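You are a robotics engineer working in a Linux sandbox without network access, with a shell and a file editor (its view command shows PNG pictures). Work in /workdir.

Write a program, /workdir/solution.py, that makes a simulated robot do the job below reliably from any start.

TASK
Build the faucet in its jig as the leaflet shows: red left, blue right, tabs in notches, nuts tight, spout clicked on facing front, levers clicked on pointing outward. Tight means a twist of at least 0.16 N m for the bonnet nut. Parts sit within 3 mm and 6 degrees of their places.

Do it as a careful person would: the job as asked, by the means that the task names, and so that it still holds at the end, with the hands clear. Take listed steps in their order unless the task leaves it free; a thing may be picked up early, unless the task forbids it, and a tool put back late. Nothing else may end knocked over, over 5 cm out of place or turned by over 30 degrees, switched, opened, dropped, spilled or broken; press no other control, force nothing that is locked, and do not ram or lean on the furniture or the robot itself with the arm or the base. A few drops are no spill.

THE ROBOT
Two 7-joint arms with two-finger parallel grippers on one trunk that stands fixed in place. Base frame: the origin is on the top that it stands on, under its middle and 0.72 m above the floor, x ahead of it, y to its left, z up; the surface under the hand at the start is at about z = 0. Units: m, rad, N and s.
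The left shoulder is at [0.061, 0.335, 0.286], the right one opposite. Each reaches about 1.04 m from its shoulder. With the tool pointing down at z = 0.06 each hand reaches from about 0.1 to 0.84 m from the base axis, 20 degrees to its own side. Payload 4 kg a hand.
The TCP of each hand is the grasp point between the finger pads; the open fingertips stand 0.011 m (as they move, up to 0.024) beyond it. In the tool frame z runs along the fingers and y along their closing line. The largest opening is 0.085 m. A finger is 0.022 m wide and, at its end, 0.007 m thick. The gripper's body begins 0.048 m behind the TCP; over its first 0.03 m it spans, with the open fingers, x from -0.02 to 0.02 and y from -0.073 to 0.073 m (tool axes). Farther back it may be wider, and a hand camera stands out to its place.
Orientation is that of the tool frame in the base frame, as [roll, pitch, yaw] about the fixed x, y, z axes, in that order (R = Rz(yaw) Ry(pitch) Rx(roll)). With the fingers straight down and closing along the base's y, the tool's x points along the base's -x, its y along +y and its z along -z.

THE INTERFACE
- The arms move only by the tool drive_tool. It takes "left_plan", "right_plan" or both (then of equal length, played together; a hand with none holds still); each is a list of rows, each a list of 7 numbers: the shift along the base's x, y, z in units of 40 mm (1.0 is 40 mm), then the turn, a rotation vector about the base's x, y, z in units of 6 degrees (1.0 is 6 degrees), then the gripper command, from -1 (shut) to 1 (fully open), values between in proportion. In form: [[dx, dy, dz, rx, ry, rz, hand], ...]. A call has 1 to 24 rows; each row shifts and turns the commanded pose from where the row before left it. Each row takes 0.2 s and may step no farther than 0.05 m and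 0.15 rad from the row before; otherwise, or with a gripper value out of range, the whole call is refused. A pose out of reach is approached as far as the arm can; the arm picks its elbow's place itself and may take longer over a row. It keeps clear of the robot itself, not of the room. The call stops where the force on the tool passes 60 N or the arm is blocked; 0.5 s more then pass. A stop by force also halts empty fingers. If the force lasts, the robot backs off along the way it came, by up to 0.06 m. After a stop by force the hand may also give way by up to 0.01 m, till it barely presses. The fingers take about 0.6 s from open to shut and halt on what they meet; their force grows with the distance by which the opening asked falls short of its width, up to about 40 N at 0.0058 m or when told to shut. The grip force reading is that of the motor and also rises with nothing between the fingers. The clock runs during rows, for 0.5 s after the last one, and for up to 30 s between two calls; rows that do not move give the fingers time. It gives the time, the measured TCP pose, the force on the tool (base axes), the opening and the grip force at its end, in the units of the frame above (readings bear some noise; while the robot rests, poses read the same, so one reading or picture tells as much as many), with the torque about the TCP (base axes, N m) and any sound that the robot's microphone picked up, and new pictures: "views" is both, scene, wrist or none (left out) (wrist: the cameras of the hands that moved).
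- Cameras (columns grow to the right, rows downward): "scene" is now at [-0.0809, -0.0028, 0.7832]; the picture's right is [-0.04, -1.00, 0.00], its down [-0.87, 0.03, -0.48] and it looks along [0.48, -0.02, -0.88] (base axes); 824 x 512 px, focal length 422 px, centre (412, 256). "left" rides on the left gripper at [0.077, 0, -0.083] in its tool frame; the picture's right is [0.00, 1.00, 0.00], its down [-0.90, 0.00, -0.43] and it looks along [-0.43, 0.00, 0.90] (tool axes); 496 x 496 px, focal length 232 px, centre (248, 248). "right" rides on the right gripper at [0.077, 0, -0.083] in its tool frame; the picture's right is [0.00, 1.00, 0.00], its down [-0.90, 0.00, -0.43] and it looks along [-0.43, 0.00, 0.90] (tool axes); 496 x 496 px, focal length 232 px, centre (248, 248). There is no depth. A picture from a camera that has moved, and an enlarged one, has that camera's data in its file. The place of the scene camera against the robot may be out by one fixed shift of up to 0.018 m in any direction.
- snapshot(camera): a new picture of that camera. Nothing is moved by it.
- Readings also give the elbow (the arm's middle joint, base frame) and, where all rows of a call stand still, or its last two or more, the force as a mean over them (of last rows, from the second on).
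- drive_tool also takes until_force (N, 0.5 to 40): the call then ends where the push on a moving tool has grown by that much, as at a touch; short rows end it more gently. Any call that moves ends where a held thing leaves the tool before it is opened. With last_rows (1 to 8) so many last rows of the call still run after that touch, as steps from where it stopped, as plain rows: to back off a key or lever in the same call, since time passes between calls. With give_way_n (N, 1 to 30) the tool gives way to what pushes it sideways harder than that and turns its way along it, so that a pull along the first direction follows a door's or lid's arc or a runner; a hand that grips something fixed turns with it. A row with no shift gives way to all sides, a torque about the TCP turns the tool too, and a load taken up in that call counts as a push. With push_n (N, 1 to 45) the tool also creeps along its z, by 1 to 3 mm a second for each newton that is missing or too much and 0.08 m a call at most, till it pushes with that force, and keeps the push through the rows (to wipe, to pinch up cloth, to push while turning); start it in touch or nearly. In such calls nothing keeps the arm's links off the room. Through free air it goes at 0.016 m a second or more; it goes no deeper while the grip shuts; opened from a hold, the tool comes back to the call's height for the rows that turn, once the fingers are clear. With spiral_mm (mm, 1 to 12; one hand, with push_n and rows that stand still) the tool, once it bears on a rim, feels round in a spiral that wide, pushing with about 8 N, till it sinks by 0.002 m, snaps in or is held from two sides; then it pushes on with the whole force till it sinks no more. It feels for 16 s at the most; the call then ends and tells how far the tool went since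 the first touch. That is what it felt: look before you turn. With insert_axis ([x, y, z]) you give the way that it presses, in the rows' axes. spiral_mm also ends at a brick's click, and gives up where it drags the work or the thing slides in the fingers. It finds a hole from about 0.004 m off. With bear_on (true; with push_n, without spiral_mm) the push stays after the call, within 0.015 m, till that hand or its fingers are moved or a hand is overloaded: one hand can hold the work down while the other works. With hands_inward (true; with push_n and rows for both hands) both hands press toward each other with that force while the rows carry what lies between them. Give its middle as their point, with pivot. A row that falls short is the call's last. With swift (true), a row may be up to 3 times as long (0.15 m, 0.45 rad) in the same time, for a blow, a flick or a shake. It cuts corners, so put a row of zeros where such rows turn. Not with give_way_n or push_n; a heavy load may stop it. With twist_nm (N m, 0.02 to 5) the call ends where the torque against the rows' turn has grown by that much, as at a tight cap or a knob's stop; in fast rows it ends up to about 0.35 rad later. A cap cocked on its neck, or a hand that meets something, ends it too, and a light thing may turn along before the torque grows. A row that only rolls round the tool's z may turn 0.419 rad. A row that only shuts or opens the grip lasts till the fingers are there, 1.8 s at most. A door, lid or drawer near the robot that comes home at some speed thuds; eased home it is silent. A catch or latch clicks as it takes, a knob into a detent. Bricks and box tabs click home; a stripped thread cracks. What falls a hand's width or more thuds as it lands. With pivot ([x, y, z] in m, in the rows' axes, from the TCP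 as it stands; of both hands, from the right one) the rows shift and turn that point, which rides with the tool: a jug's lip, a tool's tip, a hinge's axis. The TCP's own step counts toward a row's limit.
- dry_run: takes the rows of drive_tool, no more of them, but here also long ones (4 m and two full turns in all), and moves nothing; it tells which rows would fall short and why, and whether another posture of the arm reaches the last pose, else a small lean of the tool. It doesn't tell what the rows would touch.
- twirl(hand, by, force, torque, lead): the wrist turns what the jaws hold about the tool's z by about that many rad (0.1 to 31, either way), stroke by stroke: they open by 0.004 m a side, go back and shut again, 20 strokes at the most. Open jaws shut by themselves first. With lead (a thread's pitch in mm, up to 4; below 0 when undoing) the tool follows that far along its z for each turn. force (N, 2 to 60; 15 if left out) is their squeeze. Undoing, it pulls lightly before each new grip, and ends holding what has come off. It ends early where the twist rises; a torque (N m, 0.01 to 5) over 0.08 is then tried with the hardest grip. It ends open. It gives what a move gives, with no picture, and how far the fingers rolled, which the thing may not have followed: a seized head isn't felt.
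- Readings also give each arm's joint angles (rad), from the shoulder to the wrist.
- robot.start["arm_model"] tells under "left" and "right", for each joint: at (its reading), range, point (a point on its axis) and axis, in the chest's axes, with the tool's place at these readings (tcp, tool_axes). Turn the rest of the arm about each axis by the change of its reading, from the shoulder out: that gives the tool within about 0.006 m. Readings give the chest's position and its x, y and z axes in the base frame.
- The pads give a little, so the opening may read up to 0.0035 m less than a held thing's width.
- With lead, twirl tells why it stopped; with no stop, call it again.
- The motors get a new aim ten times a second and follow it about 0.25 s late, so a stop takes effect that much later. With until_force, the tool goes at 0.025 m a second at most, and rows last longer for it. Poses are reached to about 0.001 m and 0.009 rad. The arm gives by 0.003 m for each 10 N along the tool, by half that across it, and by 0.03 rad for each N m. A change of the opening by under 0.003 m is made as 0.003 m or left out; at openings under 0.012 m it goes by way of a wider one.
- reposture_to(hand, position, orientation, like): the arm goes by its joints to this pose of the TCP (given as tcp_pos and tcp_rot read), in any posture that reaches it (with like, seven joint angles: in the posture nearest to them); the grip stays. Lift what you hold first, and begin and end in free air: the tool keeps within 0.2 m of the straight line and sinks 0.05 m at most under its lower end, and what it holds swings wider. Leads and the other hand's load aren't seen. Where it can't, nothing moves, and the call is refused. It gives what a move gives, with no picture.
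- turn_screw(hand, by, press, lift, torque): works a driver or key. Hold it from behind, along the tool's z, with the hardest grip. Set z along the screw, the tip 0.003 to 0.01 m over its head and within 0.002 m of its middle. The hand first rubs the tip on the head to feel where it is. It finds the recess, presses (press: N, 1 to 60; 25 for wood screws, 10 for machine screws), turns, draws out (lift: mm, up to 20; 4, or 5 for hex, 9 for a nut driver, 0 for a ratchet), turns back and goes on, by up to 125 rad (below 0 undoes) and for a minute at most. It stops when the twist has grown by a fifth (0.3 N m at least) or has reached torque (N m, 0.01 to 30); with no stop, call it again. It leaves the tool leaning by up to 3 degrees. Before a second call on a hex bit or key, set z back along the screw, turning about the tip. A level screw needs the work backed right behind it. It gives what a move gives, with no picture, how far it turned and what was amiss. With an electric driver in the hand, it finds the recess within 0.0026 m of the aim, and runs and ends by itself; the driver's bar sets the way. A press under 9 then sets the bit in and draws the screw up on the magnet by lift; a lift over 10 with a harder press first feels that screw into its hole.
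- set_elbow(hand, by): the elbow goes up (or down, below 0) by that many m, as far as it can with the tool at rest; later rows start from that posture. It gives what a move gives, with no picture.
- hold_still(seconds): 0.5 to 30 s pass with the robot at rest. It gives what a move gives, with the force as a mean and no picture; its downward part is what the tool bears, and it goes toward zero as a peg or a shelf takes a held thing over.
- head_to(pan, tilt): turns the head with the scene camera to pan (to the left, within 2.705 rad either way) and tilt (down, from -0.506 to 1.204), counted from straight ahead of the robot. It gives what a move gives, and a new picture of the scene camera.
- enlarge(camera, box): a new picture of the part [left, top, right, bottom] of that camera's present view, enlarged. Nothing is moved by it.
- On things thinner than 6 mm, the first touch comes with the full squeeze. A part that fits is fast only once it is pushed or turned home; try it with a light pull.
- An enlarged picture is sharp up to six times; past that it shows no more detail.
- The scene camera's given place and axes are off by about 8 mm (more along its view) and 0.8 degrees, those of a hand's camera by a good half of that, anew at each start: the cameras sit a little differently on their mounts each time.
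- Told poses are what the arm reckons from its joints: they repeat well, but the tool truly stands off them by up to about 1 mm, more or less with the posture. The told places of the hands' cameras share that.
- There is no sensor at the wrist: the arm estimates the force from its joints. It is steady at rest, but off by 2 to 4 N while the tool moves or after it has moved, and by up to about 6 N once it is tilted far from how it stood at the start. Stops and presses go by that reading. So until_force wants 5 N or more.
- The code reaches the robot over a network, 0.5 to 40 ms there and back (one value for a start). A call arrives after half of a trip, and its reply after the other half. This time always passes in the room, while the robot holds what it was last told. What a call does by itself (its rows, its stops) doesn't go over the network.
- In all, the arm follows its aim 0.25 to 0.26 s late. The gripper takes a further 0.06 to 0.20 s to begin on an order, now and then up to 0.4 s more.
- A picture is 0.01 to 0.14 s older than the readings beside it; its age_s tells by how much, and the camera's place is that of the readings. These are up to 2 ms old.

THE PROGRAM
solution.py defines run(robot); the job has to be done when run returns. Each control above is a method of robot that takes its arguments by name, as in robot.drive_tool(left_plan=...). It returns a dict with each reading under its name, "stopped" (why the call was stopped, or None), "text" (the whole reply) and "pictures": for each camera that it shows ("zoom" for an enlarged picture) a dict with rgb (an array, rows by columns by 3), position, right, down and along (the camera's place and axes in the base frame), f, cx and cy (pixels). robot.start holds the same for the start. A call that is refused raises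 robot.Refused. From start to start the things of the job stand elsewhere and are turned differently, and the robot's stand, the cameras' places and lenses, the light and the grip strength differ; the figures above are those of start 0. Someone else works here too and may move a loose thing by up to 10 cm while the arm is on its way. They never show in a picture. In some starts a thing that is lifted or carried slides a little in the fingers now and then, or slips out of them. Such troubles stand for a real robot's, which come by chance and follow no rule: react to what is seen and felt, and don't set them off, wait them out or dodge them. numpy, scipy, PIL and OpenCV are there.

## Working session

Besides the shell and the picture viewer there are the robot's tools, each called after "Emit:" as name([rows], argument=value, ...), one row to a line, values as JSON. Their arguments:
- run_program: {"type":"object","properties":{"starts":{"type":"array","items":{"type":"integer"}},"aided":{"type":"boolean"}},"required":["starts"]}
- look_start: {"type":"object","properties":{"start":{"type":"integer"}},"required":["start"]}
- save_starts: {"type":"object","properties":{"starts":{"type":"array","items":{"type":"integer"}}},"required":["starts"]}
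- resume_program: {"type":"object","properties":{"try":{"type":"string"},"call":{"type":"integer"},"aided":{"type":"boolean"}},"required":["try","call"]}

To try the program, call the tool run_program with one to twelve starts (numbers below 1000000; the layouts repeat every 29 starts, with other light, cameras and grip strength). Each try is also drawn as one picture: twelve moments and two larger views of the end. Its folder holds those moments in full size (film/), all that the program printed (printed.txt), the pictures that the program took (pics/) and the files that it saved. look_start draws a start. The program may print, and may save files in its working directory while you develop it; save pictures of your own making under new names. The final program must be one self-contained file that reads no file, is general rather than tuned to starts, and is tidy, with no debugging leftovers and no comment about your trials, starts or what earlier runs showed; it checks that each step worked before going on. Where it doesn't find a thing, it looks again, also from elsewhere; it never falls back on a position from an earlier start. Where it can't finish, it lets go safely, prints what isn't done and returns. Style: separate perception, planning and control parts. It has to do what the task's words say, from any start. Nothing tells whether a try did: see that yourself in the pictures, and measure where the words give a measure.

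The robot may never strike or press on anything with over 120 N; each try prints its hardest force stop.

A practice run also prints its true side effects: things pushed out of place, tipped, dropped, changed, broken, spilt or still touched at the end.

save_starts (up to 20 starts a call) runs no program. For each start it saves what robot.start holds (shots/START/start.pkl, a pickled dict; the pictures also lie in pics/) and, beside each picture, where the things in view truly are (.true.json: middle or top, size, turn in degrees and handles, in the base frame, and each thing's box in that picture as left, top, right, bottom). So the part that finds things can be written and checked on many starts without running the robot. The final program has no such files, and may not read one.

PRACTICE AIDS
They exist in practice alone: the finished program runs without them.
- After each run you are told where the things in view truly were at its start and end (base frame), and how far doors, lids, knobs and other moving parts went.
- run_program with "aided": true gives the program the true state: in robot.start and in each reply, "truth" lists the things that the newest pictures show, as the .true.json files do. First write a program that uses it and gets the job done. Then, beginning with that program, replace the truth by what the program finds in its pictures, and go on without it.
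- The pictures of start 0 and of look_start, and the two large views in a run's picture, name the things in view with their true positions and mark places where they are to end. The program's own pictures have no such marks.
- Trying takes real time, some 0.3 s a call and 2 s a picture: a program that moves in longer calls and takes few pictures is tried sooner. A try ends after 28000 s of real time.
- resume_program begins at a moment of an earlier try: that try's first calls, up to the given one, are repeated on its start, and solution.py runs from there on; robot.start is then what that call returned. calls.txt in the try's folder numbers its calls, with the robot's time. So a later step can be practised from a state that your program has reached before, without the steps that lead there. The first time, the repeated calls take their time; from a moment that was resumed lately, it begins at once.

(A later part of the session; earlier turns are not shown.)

```bash
cd /workdir && cat src/d_planning.py
```

```text
# ======================================================================================
# Planning: the leaflet's steps, grasps, viewpoints and routes.
# ======================================================================================

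DOWN = np.diag([-1.0, 1.0, -1.0, 1.0])      # the tool with its fingers straight down
BACK_OFF = 45.0                             # the hand comes in from this far along its own axis


@dataclass
class Place:
    """Where a part belongs on the body. Heights count from where it is home."""
    name: str
    kind: str
    home: np.ndarray       # its pose in the body's frame
    period: float          # it may be turned by multiples of this; at will, if 0
    entry: float           # above this height it is free of what it goes on
    engaged: float         # below this height it has found its way
    push: float            # the force with which the fingers push it on, N
    finish: str = ''       # 'press' home, press till it goes 'click', or 'screw' tight

    def poses(self, world):
        spins = around(round(360 / self.period)) if self.period else around(24)
        return [world.body.pose @ self.home @ turn(z=spin) for spin in spins]

    def error(self, world, pose):
        """How far a pose is off: sideways, in height, leaning, and turned."""
        local = inverse(world.body.pose @ self.home) @ pose
        turned = wrap(heading(levelled(local)[:3, 0]), self.period) if self.period else 0.0
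        return np.hypot(*local[:2, 3]), local[2, 3], lean(local), turned

    def nearest(self, world, pose):
        """The home pose that is least turned from a pose."""
        home = world.body.pose @ self.home
        spin = heading(levelled(inverse(home) @ pose)[:3, 0])
        return home @ turn(z=spin - self.error(world, pose)[3])

    def holds(self, world, pose):
        sideways, height, leaning, _ = self.error(world, pose)
        return sideways < 3.5 and -4 < height < self.engaged + 1.5 and leaning < 12

    def is_met(self, world, pose):
        sideways, height, leaning, turned = self.error(world, pose)
        highest = 1.3 if self.finish == 'press' else 2.4
        return sideways < 2.6 and -2.6 < height < highest and leaning < 6 and abs(turned) < 5.5


def leaflet_steps():
    """The steps in their order; the order within one is free."""
    sides = (('left', 'red', -SEAT_X, 180), ('right', 'blue', SEAT_X, 0))

    def pair(kind, height, *details, spin=lambda outward: 0):
        return [Place(f'{side} {kind.split()[-1]}', kind.format(colour), shift(x, 0, height) @ turn(z=spin(outward)),
                      *details) for side, colour, x, outward in sides]
    return [pair('{} cartridge', DECK_TOP, 180, 26, 21, 18, 'press', spin=lambda outward: 90),
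            pair('ring', 90, 0, 34, 4, 6),
            pair('nut', 81, 0, 43, 8.5, 6, 'screw'),
            [Place('collar', 'collar', shift(0, 0, DECK_TOP), 0, 40, 5, 6)],
            pair('bell', DECK_TOP, 0, 60, 4, 6),
            [Place('lift rod', 'rod', shift(0, GUIDE_Y, DECK_TOP), 0, 24, 6, 6)],
            [Place('spout', 'spout', shift(0, 0, 86) @ turn(z=-90), 360, 18, 7, 22, 'click')],
            pair('{} lever', 113.5, 360, 11, 4.5, 12, 'click', spin=lambda outward: outward)]


def to_state(pose, near):
    """A tool pose as position, swing of its axis from straight down, and twist near a value."""
    swing = unit(np.cross(-UP, pose[:3, 2])) * angle_between(pose[:3, 2], -UP)
    twist = heading((turn(*-swing) @ pose @ DOWN)[:3, 0])
    return np.r_[pose[:3, 3], swing[:2], near + wrap(twist - near)]


def to_pose(state):
    return shift(*state[:3]) @ turn(*state[3:5]) @ turn(z=state[5]) @ DOWN


class Reach:
    """Which tool poses an arm takes with ease."""

    def __init__(self, start, hand):
        model = start['arm_model'][hand]
        joints = np.array(model['point']) * 1000
        self.side = 1 if hand == 'left' else -1
        self.shoulder = joints[1] @ start['chest axes'] + np.array(start['chest position']) * 1000
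        self.upper, self.lower = np.linalg.norm(joints[[3, 5]] - joints[[1, 3]], axis=1)
        self.wrist = np.linalg.norm(np.array(model['tcp']) * 1000 - joints[5])

    def arm_line(self, pose):
        return pose[:3, 3] - self.wrist * pose[:3, 2] - self.shoulder

    def state(self, pose, last_joint=0.0):
        """The state of a pose, on the branch of twist that goes with that angle of the last joint."""
        return to_state(pose, heading(self.arm_line(pose)) + self.side * (180 - last_joint))

    def strain(self, pose):
        """A cost that grows toward the arm's limits; infinite beyond them."""
        line = self.arm_line(pose)
        span = np.linalg.norm(line)
        slack = self.upper + self.lower - 6 - span
        if slack < 0 or span < 255 or pose[2, 2] > -0.4:
            return np.inf
        along = (span ** 2 + self.upper ** 2 - self.lower ** 2) / (2 * span)
        elbow = along * line / span + np.sqrt(self.upper ** 2 - along ** 2) * unit(UP - line * line[2] / span ** 2)
        bend = angle_between(line - elbow, pose[:3, 2])
        roll = abs(self.state(pose)[5] - heading(line) - self.side * 180)
        if bend > 114 or roll > 160:
            return np.inf
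        return 2 * ramp(slack, 30, 0) + 2 * ramp(bend, 100, 114) + 2 * ramp(roll, 125, 160) + roll / 400


@functools.cache
def hand_points(opening):
    """Points on the hand, and the extra room that each wants: none at the fingertips."""
    points = gripper_shape(opening).points
    return points, 6 * ramp(-points[:, 2], 10, 130)


class Obstacles:
    """What the hand and its load must miss, with a box round each solid for a quick first test."""
    AMPLE = 8.0            # more room than this is not measured

    def __init__(self, world, things):
        self.world, self.solids, clouds = world, [], []
        for thing in things:
            back = inverse(thing.pose)
            self.solids += [(solid, inward @ back) for (solid, _), inward in zip(thing.shape.pieces, thing.shape.inverses)]
            clouds += [apply(thing.pose, cloud) for cloud in thing.shape.clouds]
        self.low = np.array([cloud.min(0) for cloud in clouds]) - 1.5 * self.AMPLE
        self.high = np.array([cloud.max(0) for cloud in clouds]) + 1.5 * self.AMPLE

    def room(self, points, margins=None):
        """The points' least distance from the things, and from the floor."""
        order = np.argsort(points[:, 2])
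        points, margins = points[order], np.zeros(len(points)) if margins is None else margins[order]
        counts = np.searchsorted(points[:, 2], self.high[:, 2])
        low, high = np.minimum.accumulate(points)[counts - 1], np.maximum.accumulate(points)[counts - 1]
        gap = self.AMPLE
        for index in np.flatnonzero((counts > 0) & (low < self.high).all(1) & (high > self.low).all(1)):
            (solid, back), count = self.solids[index], counts[index]
            gap = min(gap, np.min(solid.distance(apply(back, points[:count])) - margins[:count]))
        count = np.searchsorted(points[:, 2], points[0, 2] + MAT_TOP + self.AMPLE)
        return gap, np.min(points[:count, 2] - self.world.floor(points[:count]) - margins[:count])

    def hand_room(self, tool, opening):
        points, margins = hand_points(round(opening))
        return self.room(apply(tool, points), margins)


@dataclass(eq=False)
class Grasp:
    shape: Shape
    pose: np.ndarray       # of the tool, in the part's frame
    width: float
    pitch: float           # between the tool's axis and the part's
    cost: float

    def openings(self):
        """The openings with which the fingers get round the part, widest first, and the room that they leave it."""
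        def room(opening, back):
            return self.shape.distance(apply(self.pose @ shift(z=-back), hand_points(round(opening))[0]), 8.0).min()
        if room(self.width + 2, 0) < -1.5:
            return []
        found = [(opening, room(opening, 8)) for opening in np.maximum(self.width + np.array([14, 9, 6]), 14)]
        return [(opening, gap) for opening, gap in found if gap > 0.5]


def access(obstacles, reach, tool, grasp):
    """The cost of the hand's coming to, gripping and leaving a part, and the opening for it."""
    strain = reach.strain(tool) + reach.strain(tool @ shift(z=-BACK_OFF)) / 2
    if strain == np.inf or not grasp.openings:
        return np.inf, None
    shut, floor = obstacles.hand_room(tool, grasp.width)
    if shut < 0.8 or floor < 0.6:
        return np.inf, None
    shut = min(shut, obstacles.hand_room(shift(z=25) @ tool, grasp.width)[0])
    best, chosen = 0.8, None
    for opening, own in grasp.openings:
        gap = min(shut, own + 1.5)
        for back in (0, 20, BACK_OFF):
            gap = min(gap, obstacles.hand_room(tool @ shift(z=-back), opening)[0]) if gap > best else gap
        if gap > best:
            best, chosen = gap, opening
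    if chosen is None:
        return np.inf, None
    tilt = angle_between(tool[:3, 2], -UP)
    return strain + tilt / 40 + 0.35 * max(5 - best, 0) ** 2 + 1.5 * max(2 - floor, 0), chosen


def grasps(part, pitch_limit=180):
    """The ways to take a part, best first."""
    waist = part.kind.waist
    level = heading(part.pose[2, :3]) if lean(part.pose) > 8 else 0.0
    spins = waist.spins or {level + spin: 0 for spin in around(24)}
    anchor = min(waist.tip + 10, (max(waist.tip, waist.low) + waist.high) / 2)
    axis = np.outer(np.linspace(waist.low, waist.high, 30), UP)
    wanted = min(waist.high - max(waist.tip, waist.low), 16)
    found = []
    for pitch in (0, 10, 20, 30, 40, 50, 60, 75, 90, 105, 120, 135, 150, 180):
        for sign, spin in itertools.product((1, -1) if pitch % 180 else (1,), spins if pitch <= pitch_limit else ()):
            pose = shift(z=anchor) @ turn(z=spin) @ turn(y=sign * pitch) @ DOWN
            on_pad = apply(inverse(pose), axis)
            for less in (0, 1.3, 3, 5.5, 8, 10.5) if (part.pose @ pose)[2, 2] < -0.4 else ():
                depth = anchor - waist.tip - less
                covered = np.mean((np.abs(on_pad[:, 0]) < 10.5) & (on_pad[:, 2] < depth - 0.3)) * (waist.high - waist.low)
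                if covered > 0.45 * wanted:
                    cost = spins[spin] + pitch / 25 + 4 * max(1 - covered / wanted, 0) + 0.12 * less
                    found.append(Grasp(part.shape, pose @ shift(z=depth - fingertip(waist.width)), waist.width, pitch, cost))
    length = part.shape.high[2]
    if waist.by_ends and lean(part.pose) > 70 and pitch_limit >= 90:
        for sign, roll, depth in itertools.product((1, -1), range(-30, 31, 10), (6, 3.5)):
            pose = shift(z=length / 2) @ turn(z=level + roll) @ turn(y=90) @ turn(z=90 * sign) @ DOWN
            found.append(Grasp(part.shape, pose @ shift(z=depth - fingertip(length)), length, 90, 6 + abs(roll) / 20 - depth / 3))
    return sorted(found, key=lambda grasp: grasp.cost)


@dataclass
class Transfer:
    grasp: Grasp
    opening: float         # of the fingers on the way in
    goal: np.ndarray       # where the part goes
    release: float         # the opening with which it is let go
    cost: float


def plan_transfer(world, reach, part, options, goals, allowed=lambda transfer: True):
    """A cheap way to take a part with one of the grasps and to put it at one of the goals, (cost, pose).

    The search is best first, with a guess for the costs that have not been worked out yet.
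    """
    obstacles, guess, known = Obstacles(world, world.things(but=part)), 0.7, {}

    def access_at(pose, grasp):
        tool = pose @ grasp.pose
        key = (*np.round(tool[:3], 2).flat, grasp.width, len(grasp.openings))
        if key not in known:
            known[key] = access(obstacles, reach, tool, grasp)
        return known[key]

    def stages(grasp):
        """Give ever better estimates of a grasp's cost, and then its transfer."""
        yield grasp.cost + reach.strain(part.pose @ grasp.pose) + 2 * guess, None
        taking, opening = access_at(part.pose, grasp)
        yield grasp.cost + taking + guess, None
        best = Transfer(grasp, opening, None, 0, np.inf)
        for least, index in sorted((cost + reach.strain(goal @ grasp.pose), index) for index, (cost, goal) in enumerate(goals)):
            if grasp.cost + taking + least + guess >= best.cost:
                break
            yield grasp.cost + taking + least + guess, None
            cost, goal = goals[index]
            leaving, release = access_at(shift(z=2) @ goal, grasp)
            best = min(best, Transfer(grasp, opening, goal, release, grasp.cost + taking + cost + leaving), key=lambda t: t.cost)
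        yield best.cost, best

    queue = [(grasp.cost + 2 * guess, index, stages(grasp), None) for index, grasp in enumerate(options)]
    refusals = 0
    while queue and queue[0][0] < np.inf and refusals < 12:
        _, index, search_, transfer = heapq.heappop(queue)
        if transfer is None:
            cost, transfer = next(search_)
            heapq.heappush(queue, (cost, index, search_, transfer))
        elif allowed(transfer):
            return transfer
        else:
            refusals += 1
    return None


def plan_mounting(world, reach, part, place, allowed=lambda transfer: True):
    goals = [(0, pose) for pose in place.poses(world)]
    return plan_transfer(world, reach, part, grasps(part, part.kind.waist.pitch), goals, allowed)


def free_spots(world, reach, part, count=3):
    """Places on the mat or the table near it with most room round them."""
    spots = apply(world.board.pose, [(x, y, 0) for x in range(-240, 241, 30) for y in (-215, -60, -20, 20, 60)])
    others = [thing.points for thing in world.things(but=part) if thing is not world.leaflet]
    others = np.concatenate(others)[:, :2]
    costs = [-min(np.linalg.norm(others - spot[:2], axis=1).min(), 90)
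             + abs(np.linalg.norm(spot[:2] - reach.shoulder[:2]) - 430) / 6 for spot in spots]
    chosen = []
    for spot in spots[np.argsort(costs)]:
        if len(chosen) < count and all(np.linalg.norm(spot - other) > 80 for other in chosen):
            chosen.append(spot)
    return chosen


def plan_standing(world, reach, part, allowed=lambda transfer: True):
    """Stand a part upright in a free spot."""
    goals = [(rank, world.resting(part.shape, turn(z=spin), spot))
             for rank, spot in enumerate(free_spots(world, reach, part)) for spin in around(12)]
    return plan_transfer(world, reach, part, grasps(part, 60), goals, allowed)


def plan_laying(world, reach, part, then, allowed=lambda transfer: True):
    """Lay a part down in a free spot, so that then(part as laid) has a plan."""
    if 70 < lean(part.pose) < 110:
        lying = [placed(part.pose, 0)]
    else:
        lying = [pose for pose in part.kind.tumbles if 80 < lean(pose) < 100][:1]
    goals = [(rank, world.resting(part.shape, turn(z=spin) @ pose, spot))
             for rank, spot in enumerate(free_spots(world, reach, part, 2)) for spin in around(8) for pose in lying]

    @functools.cache
    def onward(index):
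        first = part.pose
        part.pose = goals[index][1]
        plan = then()
        part.pose = first
        return plan.cost if plan else np.inf
    goals = [(cost + onward(index), pose) for index, (cost, pose) in enumerate(goals)]
    return plan_transfer(world, reach, part, grasps(part), goals, allowed)


def plan_step(world, reach, part, place, allowed=lambda transfer: True):
    """The next move toward a part's place, and whether that move mounts it."""
    direct = plan_mounting(world, reach, part, place, allowed)
    can_stand = part.kind.name not in ('rod', 'spout')
    if direct and (direct.cost < 9 or not can_stand or part.staged):
        return direct, True
    standing = plan_standing(world, reach, part, allowed) if can_stand else None
    if direct and (not standing or direct.cost < standing.cost + 3):
        return direct, True
    if standing and standing.cost < 14:
        return standing, False
    then = functools.partial(plan_standing, world, reach, part) if can_stand else functools.partial(
        plan_mounting, world, reach, part, place)
    laying = plan_laying(world, reach, part, then, allowed)
    return (laying if laying and (not standing or laying.cost < standing.cost + 8) else standing), False


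def plan_touch(world, reach, part, point):
    """A pose in which the shut fingers bear on a point from above."""
    tools = [to_pose([*point + [0, 0, fingertip(0)], 0, 0, twist]) for twist in around(24)]
    obstacles = Obstacles(world, world.things(but=part))
    costs = [reach.strain(tool) - obstacles.hand_room(shift(z=-4) @ tool, 0)[0] for tool in tools]
    return tools[int(np.argmin(costs))]


def plan_views(world, reach, mount, thing, now, radius, count=2, avoid=()):
    """Tool poses from which the hand's camera sees a thing from different sides."""
    target, others = thing.middle, world.things(but=thing)
    obstacles = Obstacles(world, [*others, thing])
    facing = apply(thing.pose, thing.shape.points[::max(len(thing.shape.points) // 40, 1)])
    height = max(facing[:, 2].max() + 75, 185)
    tools = np.array([placed(turn(z=twist) @ DOWN, [*target[:2], height] + move)
                      for twist in around(12) for move in grid(240, 48, (0, 60, 120))])
    cameras = tools @ mount
    rays = target - cameras[:, :3, 3]
    local = np.einsum('nij,ni->nj', cameras[:, :3, :3], rays)
    usable = (np.abs(local[:, :2]) + 0.8 * radius < 1.05 * local[:, 2:]).all(1)
    tools, cameras, rays = tools[usable], cameras[usable], rays[usable]
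    fixed = np.linalg.norm(rays, axis=1) / 120 + np.abs(angle_between(rays, -UP) - 20) / 15
    chosen, taken = [], [target - eye for eye in avoid]
    for _ in range(count):
        costs = fixed + np.linalg.norm(tools[:, :3, 3] - now[:3, 3], axis=1) / 400 + angle_between(tools[:, :3, 0], now[:3, 0]) / 120
        for ray in taken:
            costs = costs + 6 * ramp(angle_between(rays, ray), 36, 8)
        best = np.inf, None
        for index in np.argsort(costs):
            if costs[index] > best[0] - 0.3:
                break
            cost = costs[index] + reach.strain(tools[index])
            if cost < best[0] and min(obstacles.hand_room(tools[index], 85)) >= Obstacles.AMPLE:
                hidden = np.any([other.hides(facing, cameras[index, :3, 3])
                                 for other in [*others, Thing(gripper_shape(85), tools[index])]], axis=0)
                best = min(best, (cost + 6 * hidden.mean(), index))
        if best[1] is not None:
            now = tools[best[1]]
            chosen.append(now)
            taken.append(rays[best[1]])
    return chosen


def between(first, second, step, angle):
    """States evenly spaced from one to the other, the first left out."""
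    count = max(np.linalg.norm(second[:3] - first[:3]) / step, np.linalg.norm(second[3:] - first[3:]) / angle, 1)
    return np.linspace(first, second, int(np.ceil(count)) + 1)[1:]


def plan_route(world, reach, start, goal, opening, part=None, in_hand=None):
    """Corners of a free way from one state to another: up, across and down."""
    obstacles = Obstacles(world, world.things(but=part))

    def clearance(state):
        tool = to_pose(state)
        load = obstacles.room(apply(tool @ in_hand, part.shape.points)) if part else ()
        return min(*obstacles.hand_room(tool, opening), *load)

    def raised(state, height):
        state = np.r_[state[:2], max(state[2], height), state[3:]]
        while np.linalg.norm(reach.arm_line(to_pose(state))) > reach.upper + reach.lower - 4:
            state[:2] -= 4 * unit(reach.arm_line(to_pose(state))[:2])
        return state

    def is_free(corners, wanted):
        for first, second in itertools.pairwise(corners):
            for state in between(first, second, 12, 7):
                least = min(wanted, *(gap - 1 + np.linalg.norm((state - end) * [1, 1, 0.1, 1, 1, 1]) / 12
                                      for gap, end in ends))
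                if clearance(state) < least or np.linalg.norm(reach.arm_line(to_pose(state))) < 250:
                    return False
        return True

    ends = [(clearance(state), state) for state in (start, goal)]
    hub = np.array([reach.shoulder[0] + 290, reach.shoulder[1] * 0.45, 0])
    if np.linalg.norm(goal - start) < 25 and is_free([start, goal], 4):
        return [goal]
    for wanted, lift in itertools.product((7.5, 3), range(0, 240, 30)):
        height = max(start[2], goal[2], 130) + lift
        for via in ([], [raised(np.r_[hub, start[3:]], height), raised(np.r_[hub, goal[3:]], height)]):
            corners = [start, raised(start, height), *via, raised(goal, height), goal]
            if is_free(corners, wanted):
                return [second for first, second in itertools.pairwise(corners) if np.linalg.norm(second - first) > 0.5]
    return None
```

```bash
cd /workdir && cat src/e_control.py
```

```text
# ======================================================================================
# Control: moving an arm, and carrying the steps out.
# ======================================================================================

ATTEMPTS = 9               # moves spent on one place before it is given up
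NUT_TORQUE = 0.35          # N m; comfortably over what the leaflet calls tight


class Setback(Exception):
    """Something did not go as planned; the step is looked at and tried again."""


class Arm:
    """One arm with its gripper and camera."""

    def __init__(self, robot, hand, reply):
        self.robot, self.hand = robot, hand
        self.reach, self.lens = Reach(robot.start, hand), Lens()
        self.reply, self.clicks = robot.start, 0
        self.mount = inverse(self.pose) @ View(robot.start['pictures'][hand], self.lens).pose
        self.focal = robot.start['pictures'][hand]['f']
        self.reply = reply
        self.aim, self.command = self.state, 1.0

    @property
    def pose(self):
        pose = shift(*np.multiply(self.reply[self.hand + '_tcp_pos'], 1000))
        pose[:3, :3] = Rotation.from_euler('xyz', self.reply[self.hand + '_tcp_rot']).as_matrix()
        return pose

    @property
    def state(self):
        return self.reach.state(self.pose, np.degrees(self.reply[self.hand + '_joint angles'][6]))

    @property
    def opening(self):
        return self.reply[self.hand + '_opening'] * 1000

    def note(self, reply):
        self.reply = reply
        self.clicks += any(line.startswith('heard') and ('snap' in line or 'click' in line)
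                           for line in reply['text'].splitlines())
        return reply['stopped']

    def rows(self, states):
        poses = [to_pose(state) for state in [self.aim, *states]]
        return [[*map(float, np.r_[(second - first)[:3, 3] / 40, rotation_vector(second @ inverse(first)) / 6]),
                 self.command] for first, second in itertools.pairwise(poses)]

    def drive(self, states, **options):
        """Pass through the states; give the reason if the arm was stopped."""
        for first in range(0, len(states), 24):
            chunk = states[first:first + 24]
            stopped = self.note(self.robot.drive_tool(**{self.hand + '_plan': self.rows(chunk)}, **options))
            self.aim = chunk[-1]
            if stopped or 'push_n' in options or 'out of reach' in self.reply['text']:
                self.aim = to_state(self.pose, self.aim[5] if not stopped else self.state[5])
                return stopped
        return None

    def move(self, pose, step=20.0, **options):
        """Go straight to a nearby pose."""
        return self.drive(between(self.aim, to_state(pose, self.aim[5]), step, 6), **options)

    def follow(self, corners):
        """Go along a route, gently off and on at each corner."""
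        for corner in corners:
            states = between(self.aim, corner, 38, 7.5)
            if len(states) > 2:
                states = [(self.aim + states[0]) / 2, *states[:-1], (states[-2] + corner) / 2, corner]
            stopped = self.drive(states)
            if stopped:
                return stopped
        for _ in range(4):
            if np.linalg.norm(self.pose[:3, 3] - self.aim[:3]) < 2:
                break
            before = self.pose[:3, 3]
            self.drive([self.aim])
            if np.linalg.norm(self.pose[:3, 3] - before) < 0.5:
                self.aim = self.state
        return None

    def settle(self, pose, point):
        """Bring the tool to a pose so that a point of its frame is just where it should be."""
        for gain in (1.0, 0.7, 0.6, 0.5):
            miss = apply(pose, point) - apply(self.pose, point)
            twist = rotation_vector(pose @ inverse(self.pose))
            if np.linalg.norm(miss * [1, 1, 0.4]) < 0.3 and np.linalg.norm(twist) < 0.6:
                break
            pivot = apply(self.pose, point)
            twist *= np.linalg.norm(twist) > 0.6
            stopped = self.move(shift(*(pivot + gain * miss)) @ turn(*gain * twist) @ shift(*-pivot) @ to_pose(self.aim))
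            if stopped:
                return stopped
        return None

    def advance(self, vector, force, step=5.0):
        """Shift the tool till the push on it has grown by a force; give the reason if it was stopped."""
        return self.move(shift(*vector) @ to_pose(self.aim), step, until_force=force)

    def lean_on(self, direction, force, rows=6, **options):
        """Keep the tool pushing in a direction for a while."""
        return self.drive([self.aim] * rows, push_n=force, insert_axis=[float(c) for c in direction], **options)

    def grip(self, opening):
        self.command = float(np.clip(opening / 42.5 - 1, -1, 1))
        return self.drive([self.aim])

    def can_follow(self, poses):
        """Ask the robot whether the arm gets through these poses."""
        states = [self.aim, *[self.reach.state(pose) for pose in poses]]
        states = [state for pair in itertools.pairwise(states) for state in between(*pair, 250, 60)]
        try:
            return 'fall short' not in self.robot.dry_run(**{self.hand + '_plan': self.rows(states[:24])})['text']
        except self.robot.Refused:
            return True

    def twirl(self, **options):
        stopped = self.note(self.robot.twirl(hand=self.hand, **options))
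        self.aim, self.command = self.state, float(np.clip(self.opening / 42.5 - 1, -1, 1))
        return stopped

    def look(self, point, radius):
        """An enlarged picture of the room round a point."""
        local = apply(inverse(self.pose @ self.mount @ self.lens.offset), point)
        half = int(np.clip(self.focal * radius / local[2], 25, 247))
        left, top = np.clip(248 + self.focal * local[:2] / local[2] - half, 0, 496 - 2 * half).astype(int).tolist()
        reply = self.robot.enlarge(camera=self.hand, box=[left, top, left + 2 * half, top + 2 * half])
        return View(reply['pictures']['zoom'], self.lens, Thing(gripper_shape(round(self.opening)), self.pose))


class Builder:
    """Carries out the leaflet's steps with one arm, while the other stays out of the way."""

    def __init__(self, robot):
        self.robot, self.world, self.kinds = robot, World(), make_kinds()
        self.steps = leaflet_steps()
        self.todo = [place for step in self.steps for place in step]
        self.arm = self.held = self.in_hand = None
        self.filled = {}

    # ---- moving ----------------------------------------------------------------------

    def check(self, stopped, what):
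        if self.held and (stopped and 'left the tool' in stopped or self.arm.opening < self.width - 5):
            self.held.pose, self.held = self.arm.pose @ self.in_hand, None
            raise Setback('the part slipped out of the fingers')
        if stopped:
            raise Setback(f'{what}: {stopped}')

    def travel(self, pose):
        arm = self.arm
        route = plan_route(self.world, arm.reach, arm.aim, arm.reach.state(pose), arm.opening, self.held, self.in_hand)
        if route is None:
            raise Setback('there is no free way for the hand')
        self.check(arm.follow(route), 'the hand was stopped on its way')

    def withdraw(self, opening):
        """Let go, and draw the fingers back the way they point."""
        if self.held:
            self.held.pose, self.held = self.arm.pose @ self.in_hand, None
        self.arm.grip(opening)
        self.arm.move(to_pose(self.arm.aim) @ shift(z=-BACK_OFF), 12)

    # ---- looking ---------------------------------------------------------------------

    def park(self, arm):
        """Lift a hand and take it out to its own side."""
        start = arm.aim
        height = max(start[2], 400)
        goal = np.array([350, arm.reach.side * 400, height, 0, 0, start[5]])
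        arm.follow([np.r_[start[:2], height, start[3:]], goal])

    def find_kit(self):
        """Find the board with the head's camera, and choose the arm that is in front of the faucet."""
        reply, arms = self.robot.start, []
        for hand in ('left', 'right'):
            arms.append(Arm(self.robot, hand, reply))
            self.park(arms[-1])
            reply = arms[-1].reply
        for pan, tilt in ((0, 1.05), (0.3, 0.95), (-0.3, 0.95), (0, 1.2)):
            view = View(self.robot.head_to(pan=pan, tilt=tilt)['pictures']['scene'], Lens())
            self.world.put_board(shift(420))
            if find_board(self.world, [view], 200, around(60), 4) > 0.3:
                self.arm = arms[0] if self.world.body.pose[1, 1] < 0 else arms[1]
                return
        raise Setback('the board is not in sight')

    def wide_views(self, round_=0):
        """Overlapping pictures of the board and the table round it; each round stands elsewhere."""
        arm, board, views = self.arm, self.world.board.pose, []
        forward, sideways, radius = ((0, 0, 225), (-110, 25, 260), (60, -25, 260))[round_ % 3]
        stops = [(-230, -255), (-140, -195), (-45, -70), (45, 70), (140, 195), (230, 255)]
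        stops.sort(key=lambda stop: apply(board, [stop[0], 0, 0])[0], reverse=bool(arm.pose[0, 3] > board[0, 3]))
        self.arm.grip(85)
        for x, aim in stops:
            tool = board @ shift(x + sideways, forward - 55, 310) @ turn(z=90) @ DOWN
            while arm.reach.strain(tool) == np.inf and tool[2, 3] > 150:
                tool[:3, 3] += 8 * unit(np.r_[arm.reach.shoulder[0] + 300, arm.reach.shoulder[1] / 2, 100] - tool[:3, 3])
            self.travel(tool)
            views.append(arm.look(apply(board, [aim, forward - 75, 0]), radius))
        return views

    def learn_kit(self):
        """Measure the board and the body with the hand's camera, and that camera's own errors."""
        arm, world = self.arm, self.world
        for attempt in range(3):
            wide = self.wide_views(attempt)
            balance_colours(world, wide)
            find_board(world, wide, 45, [-3, 0, 3], 1.5)
            close = []
            for twist, height in ((90, 260), (170, 200), (260, 200), (10, 200)):
                self.travel(world.body.pose @ shift(z=height) @ turn(z=twist) @ DOWN)
                close.append(arm.look(apply(world.body.pose, [0, 0, 85]), 80))
            if calibrate(world, close, wide) > 0.5:
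                world.loose = spot_parts(world, wide, self.missing())
                return
        raise Setback('the faucet body could not be measured')

    def missing(self):
        """The kinds of the parts that are still needed and whose whereabouts are not known."""
        wanted = [self.kinds[place.kind] for place in self.todo if place.name not in self.filled]
        for part in self.world.loose:
            wanted.remove(part.kind)
        return wanted

    def survey(self, kind):
        """Look for the loose parts anew, from elsewhere too till one of that kind is among them."""
        world = self.world
        for round_ in range(3):
            views = self.wide_views(round_)
            earlier, world.loose = world.loose, []
            world.loose = spot_parts(world, views, self.missing())
            if self.missing():
                world.loose += spot_parts(world, views, self.missing(), fallen=True)
            world.loose += [part for part in earlier if part.kind is not kind and self.missing().count(part.kind) == 1
                            and not any(overlap(part, other) for other in world.loose)][:1]
            if any(part.kind is kind for part in world.loose):
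                return
        raise Setback(f'no loose {kind.name} is to be seen')

    def close_views(self, thing, radius, avoid=()):
        arm, views = self.arm, []
        if arm.opening < 80:
            arm.grip(85)
        for tool in plan_views(self.world, arm.reach, arm.mount, thing, arm.pose, radius, avoid=avoid):
            self.travel(tool)
            views.append(arm.look(thing.middle, radius))
        return views

    def inspect(self, part):
        """Measure a loose part from close by; tell whether it is still there."""
        kind, world = part.kind, self.world
        views = self.close_views(part, kind.shape.radius + 22)
        others = world.things(but=part)
        for attitudes_, radius in ((kind.rests, 9), (kind.rests + kind.tumbles, 24)):
            poses = [part.pose] + [placed(pose, part.middle - pose[:3, :3] @ kind.shape.middle) for pose in attitudes_]
            share, seen = locate(kind, views, poses, radius, np.arange(-12, 13, 2.4), others, [world.fixtures])
            if share > 1.2 * LEAST_QUALITY:
                part.pose = seen.pose
                return True
        return False

    def examine(self, part, place):
        """Measure the body, and a part that has been put at its place."""
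        world = self.world
        frame = Thing(world.body.shape, world.body.pose) if part.kind.name != 'spout' else part
        views = self.close_views(joined(part, frame), 88 + 30 * (part.kind.name == 'spout') + 20 * ('lever' in part.kind.name))
        refit_body(world, views, but=part)
        home = place.nearest(world, part.pose)
        spins = (-14, -7, 0, 7, 14) if place.period else around(5, 60) if place.finish == 'screw' else (0,)
        others = world.things(but=part)
        share, seen = locate(part.kind, views, [home @ turn(z=spin) for spin in spins], 2,
                             np.arange(0, place.entry + 4, 1.5), others)
        if share < LEAST_QUALITY:
            raise Setback('the part is not to be seen at its place')
        part.pose = seen.pose

    def look_in_hand(self):
        """Measure how the held part sits between the fingers."""
        arm, part = self.arm, self.held
        part.pose = arm.pose @ self.in_hand
        centre = apply(part.pose, part.shape.middle * [part.kind.name != 'spout', 1, 1])
        view = arm.look(centre, min(part.shape.radius, 48) + 12)
        share = fit_in_hand(part, view)
        if share > LEAST_QUALITY:
            self.in_hand = inverse(arm.pose) @ part.pose

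    # ---- handling --------------------------------------------------------------------

    def take(self, part, grasp, opening):
        """Grip a part, after a last look at it from just above."""
        arm = self.arm
        self.travel(part.pose @ grasp.pose @ shift(z=-BACK_OFF))
        before, others = part.pose, self.world.things(but=part)
        view = arm.look(part.middle, min(part.shape.radius, 60) + 14)
        fit(part, [view], [1, 1, 0.3, 0.5, 0.5, 1.5], others, start=1.5)
        share = quality(part, [view], others)
        if share < 0.8 * LEAST_QUALITY or np.linalg.norm((part.pose - before)[:3, 3]) > 3.5:
            part.pose = before
            raise Setback('the part is no longer where it was')
        arm.grip(opening)
        tool, tips = part.pose @ grasp.pose, [0, 0, fingertip(grasp.width)]
        self.check(arm.settle(tool @ shift(z=-BACK_OFF), tips), 'the hand was stopped above the part')
        stopped = arm.advance(BACK_OFF * tool[:3, 2], 9)
        if stopped and np.linalg.norm(arm.pose[:3, 3] - tool[:3, 3]) > 2.5:
            arm.move(tool @ shift(z=-BACK_OFF), 12)
            raise Setback('the fingers met something on their way to the part')
        arm.settle(tool, tips)
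        arm.grip(0)
        if not grasp.width - 4 < arm.opening < grasp.width + 1.5:
            self.withdraw(opening)
            raise Setback('the fingers did not close on the part')
        self.held, self.width = part, grasp.width
        self.in_hand = shift(*(inverse(arm.pose) @ tool)[:3, 3] * [1, 0, 1]) @ inverse(grasp.pose)

    def lift(self, height):
        start = to_pose(self.arm.aim)
        for rise, step in ((min(height, 12), 4), (height, 12)):
            self.check(self.arm.move(shift(z=rise) @ start, step), 'the part could not be lifted')

    def hold_at(self, pose):
        """Bring the held part to a pose."""
        self.check(self.arm.settle(pose @ inverse(self.in_hand), self.in_hand[:3, 3]), 'the part was stopped')

    def set_down(self, transfer):
        """Put the held part down in a free spot."""
        arm, part = self.arm, self.held
        self.travel(shift(z=25) @ transfer.goal @ inverse(self.in_hand))
        self.look_in_hand()
        self.hold_at(shift(z=8) @ transfer.goal)
        stopped = arm.advance([0, 0, -13], 5, step=2)
        self.check(stopped if stopped and 'left the tool' in stopped else None, '')
        self.withdraw(transfer.release)
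        part.staged = True

    def height_over(self, place):
        return place.error(self.world, self.arm.pose @ self.in_hand)[1]

    def push_on(self, place):
        """Lower the held part on to its place till it meets resistance."""
        stopped = self.arm.advance([0, 0, -self.height_over(place) - 2], 6, step=4)
        self.check(stopped if stopped and 'left the tool' in stopped else None, '')

    def insert(self, place, transfer):
        """Put the held part on its place, feeling for the way if it lands on a rim."""
        arm = self.arm
        self.travel(shift(z=place.entry + 12) @ transfer.goal @ inverse(self.in_hand))
        self.look_in_hand()
        for attempt in range(4):
            goal = place.nearest(self.world, arm.pose @ self.in_hand)
            self.hold_at(shift(z=place.entry + 4) @ goal)
            self.push_on(place)
            if self.height_over(place) > place.engaged:
                self.look_in_hand()
            if self.height_over(place) > place.engaged and attempt > 0:
                arm.lean_on(-UP, 8, spiral_mm=3)
                self.push_on(place)
            if self.height_over(place) <= place.engaged:
                return
            self.lift(place.entry + 5 - self.height_over(place))
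        raise Setback('the part does not go on to its place')

    def drive_home(self, part, place, release):
        """Push or screw the held part home, and let go of it."""
        arm, clicks = self.arm, self.clicks_before
        if place.finish == 'screw':
            for _ in range(4):
                stopped = arm.twirl(by=31, force=15, torque=NUT_TORQUE, lead=1.5)
                if stopped:
                    part.fast = 'rose to the torque' in stopped
                    break
            self.in_hand = inverse(arm.pose) @ place.nearest(self.world, part.pose)
        elif place.push > 6:
            arm.advance([0, 0, -max(self.height_over(place), 0) - 0.8 * place.push], place.push, step=2)
            part.fast = part.fast or arm.clicks > clicks
        self.withdraw(release)

    def press(self, part, place, force):
        """Press a part home with the shut fingertips."""
        arm, clicks = self.arm, self.arm.clicks
        points = part.shape.points
        top = points[np.hypot(points[:, 0] - 14 * (part.kind.name == 'spout'), points[:, 1]) < 3]
        tool = plan_touch(self.world, arm.reach, part, apply(part.pose, [top[:, 0].mean(), 0, top[:, 2].max()]))
        arm.grip(0)
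        self.travel(shift(z=15) @ tool)
        arm.settle(shift(z=6) @ tool, [0, 0, fingertip(0)])
        height = max(place.error(self.world, part.pose)[1], 0)
        arm.advance([0, 0, -6 - height - 0.8 * force], min(force, 40), step=3)
        if force > 40:
            arm.lean_on(-UP, force, rows=10)
        part.fast = part.fast or arm.clicks > clicks
        arm.move(shift(z=25) @ tool, 10)

    def rework(self, part, place):
        """Take hold of a part that is on its place, turn it right and drive it home."""
        world, arm = self.world, self.arm
        goal = place.nearest(world, part.pose)
        transfer = plan_transfer(world, arm.reach, part, grasps(part, 0), [(0, goal)])
        if transfer is None:
            raise Setback('the fingers cannot get at the part')
        self.take(part, transfer.grasp, transfer.opening)
        self.clicks_before = arm.clicks
        self.hold_at(shift(z=max(self.height_over(place), 0) + 0.5) @ goal)
        self.push_on(place)
        self.drive_home(part, place, transfer.release)

    # ---- the steps -------------------------------------------------------------------

    def fetch(self, place):
        """Move a loose part one move nearer to a place; give the part if it is on that place now."""
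        world, arm, kind = self.world, self.arm, self.kinds[place.kind]
        home = world.body.pose @ place.home
        if not any(part.kind is kind for part in world.loose):
            self.survey(kind)
        part = min((part for part in world.loose if part.kind is kind),
                   key=lambda part: (not part.staged, np.linalg.norm(part.middle - home[:3, 3])))
        if not self.inspect(part):
            world.loose.remove(part)
            self.survey(kind)
            return None
        if not place.holds(world, part.pose):
            def reachable(transfer):
                tools = [pose @ transfer.grasp.pose for pose in (part.pose, transfer.goal)]
                return arm.can_follow([shift(z=60) @ tools[0], tools[0], shift(z=60) @ tools[0],
                                       shift(z=60) @ tools[1], tools[1]])
            transfer, mounts = plan_step(world, arm.reach, part, place, reachable)
            if transfer is None:
                raise Setback('the fingers cannot get at the part')
            self.take(part, transfer.grasp, transfer.opening)
            self.lift(BACK_OFF)
            if not mounts:
                self.set_down(transfer)
                return None
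            self.clicks_before = arm.clicks
            self.insert(place, transfer)
            self.drive_home(part, place, transfer.release)
        return part

    def fill(self, place):
        """Get a part home at a place, and see that it is."""
        world, part, presses = self.world, None, 0
        for _ in range(ATTEMPTS):
            try:
                if part is None:
                    part = self.fetch(place)
                    if part is None:
                        continue
                elif place.finish in ('press', 'click') and abs(place.error(world, part.pose)[3]) < 4.5 and presses < 3:
                    self.press(part, place, 45 if presses else 35)
                    presses += 1
                else:
                    self.rework(part, place)
                    presses = 0
                self.examine(part, place)
                if not place.holds(world, part.pose):
                    part = None
                elif place.is_met(world, part.pose) and (part.fast or place.finish in ('', 'press')):
                    world.loose.remove(part)
                    world.mounted.append(part)
                    part.pose = place.nearest(world, part.pose)
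                    self.filled[place.name] = part
                    return
            except (Setback, self.robot.Refused) as setback:
                print(f'{place.name}: {setback}')
                self.make_safe()
                part = None
        raise Setback(f'the {place.name} could not be fitted')

    def make_safe(self):
        """Put down what the hand holds, and get the hand into free air."""
        arm, world, part = self.arm, self.world, self.held
        if part:
            part.pose = arm.pose @ self.in_hand
            try:
                spot = free_spots(world, arm.reach, part)[0]
                goal = world.resting(part.shape, placed(part.pose, 0), spot)
                self.lift(30)
                self.set_down(Transfer(None, 0, goal, self.width + 12, 0))
            except Setback:
                if self.held:
                    arm.advance([0, 0, -arm.pose[2, 3]], 6)
                    self.withdraw(self.width + 8)
        elif min(Obstacles(world, world.things()).hand_room(arm.pose, arm.opening)) < Obstacles.AMPLE:
            arm.move(to_pose(arm.aim) @ shift(z=-BACK_OFF), 12)

    def build(self):
        self.find_kit()
        self.learn_kit()
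        for step in self.steps:
            for place in step:
                self.fill(place)

    def finish(self):
        """Take the hand clear, and tell what is not done."""
        if self.arm:
            self.make_safe()
            self.park(self.arm)
        left = [place.name for place in self.todo if place.name not in self.filled]
        print('Not fitted: ' + ', '.join(left) if left else 'The faucet is built.')


def run(robot):
    builder = Builder(robot)
    try:
        builder.build()
    except (Setback, robot.Refused) as setback:
        print(f'Giving up: {setback}')
    builder.finish()
```

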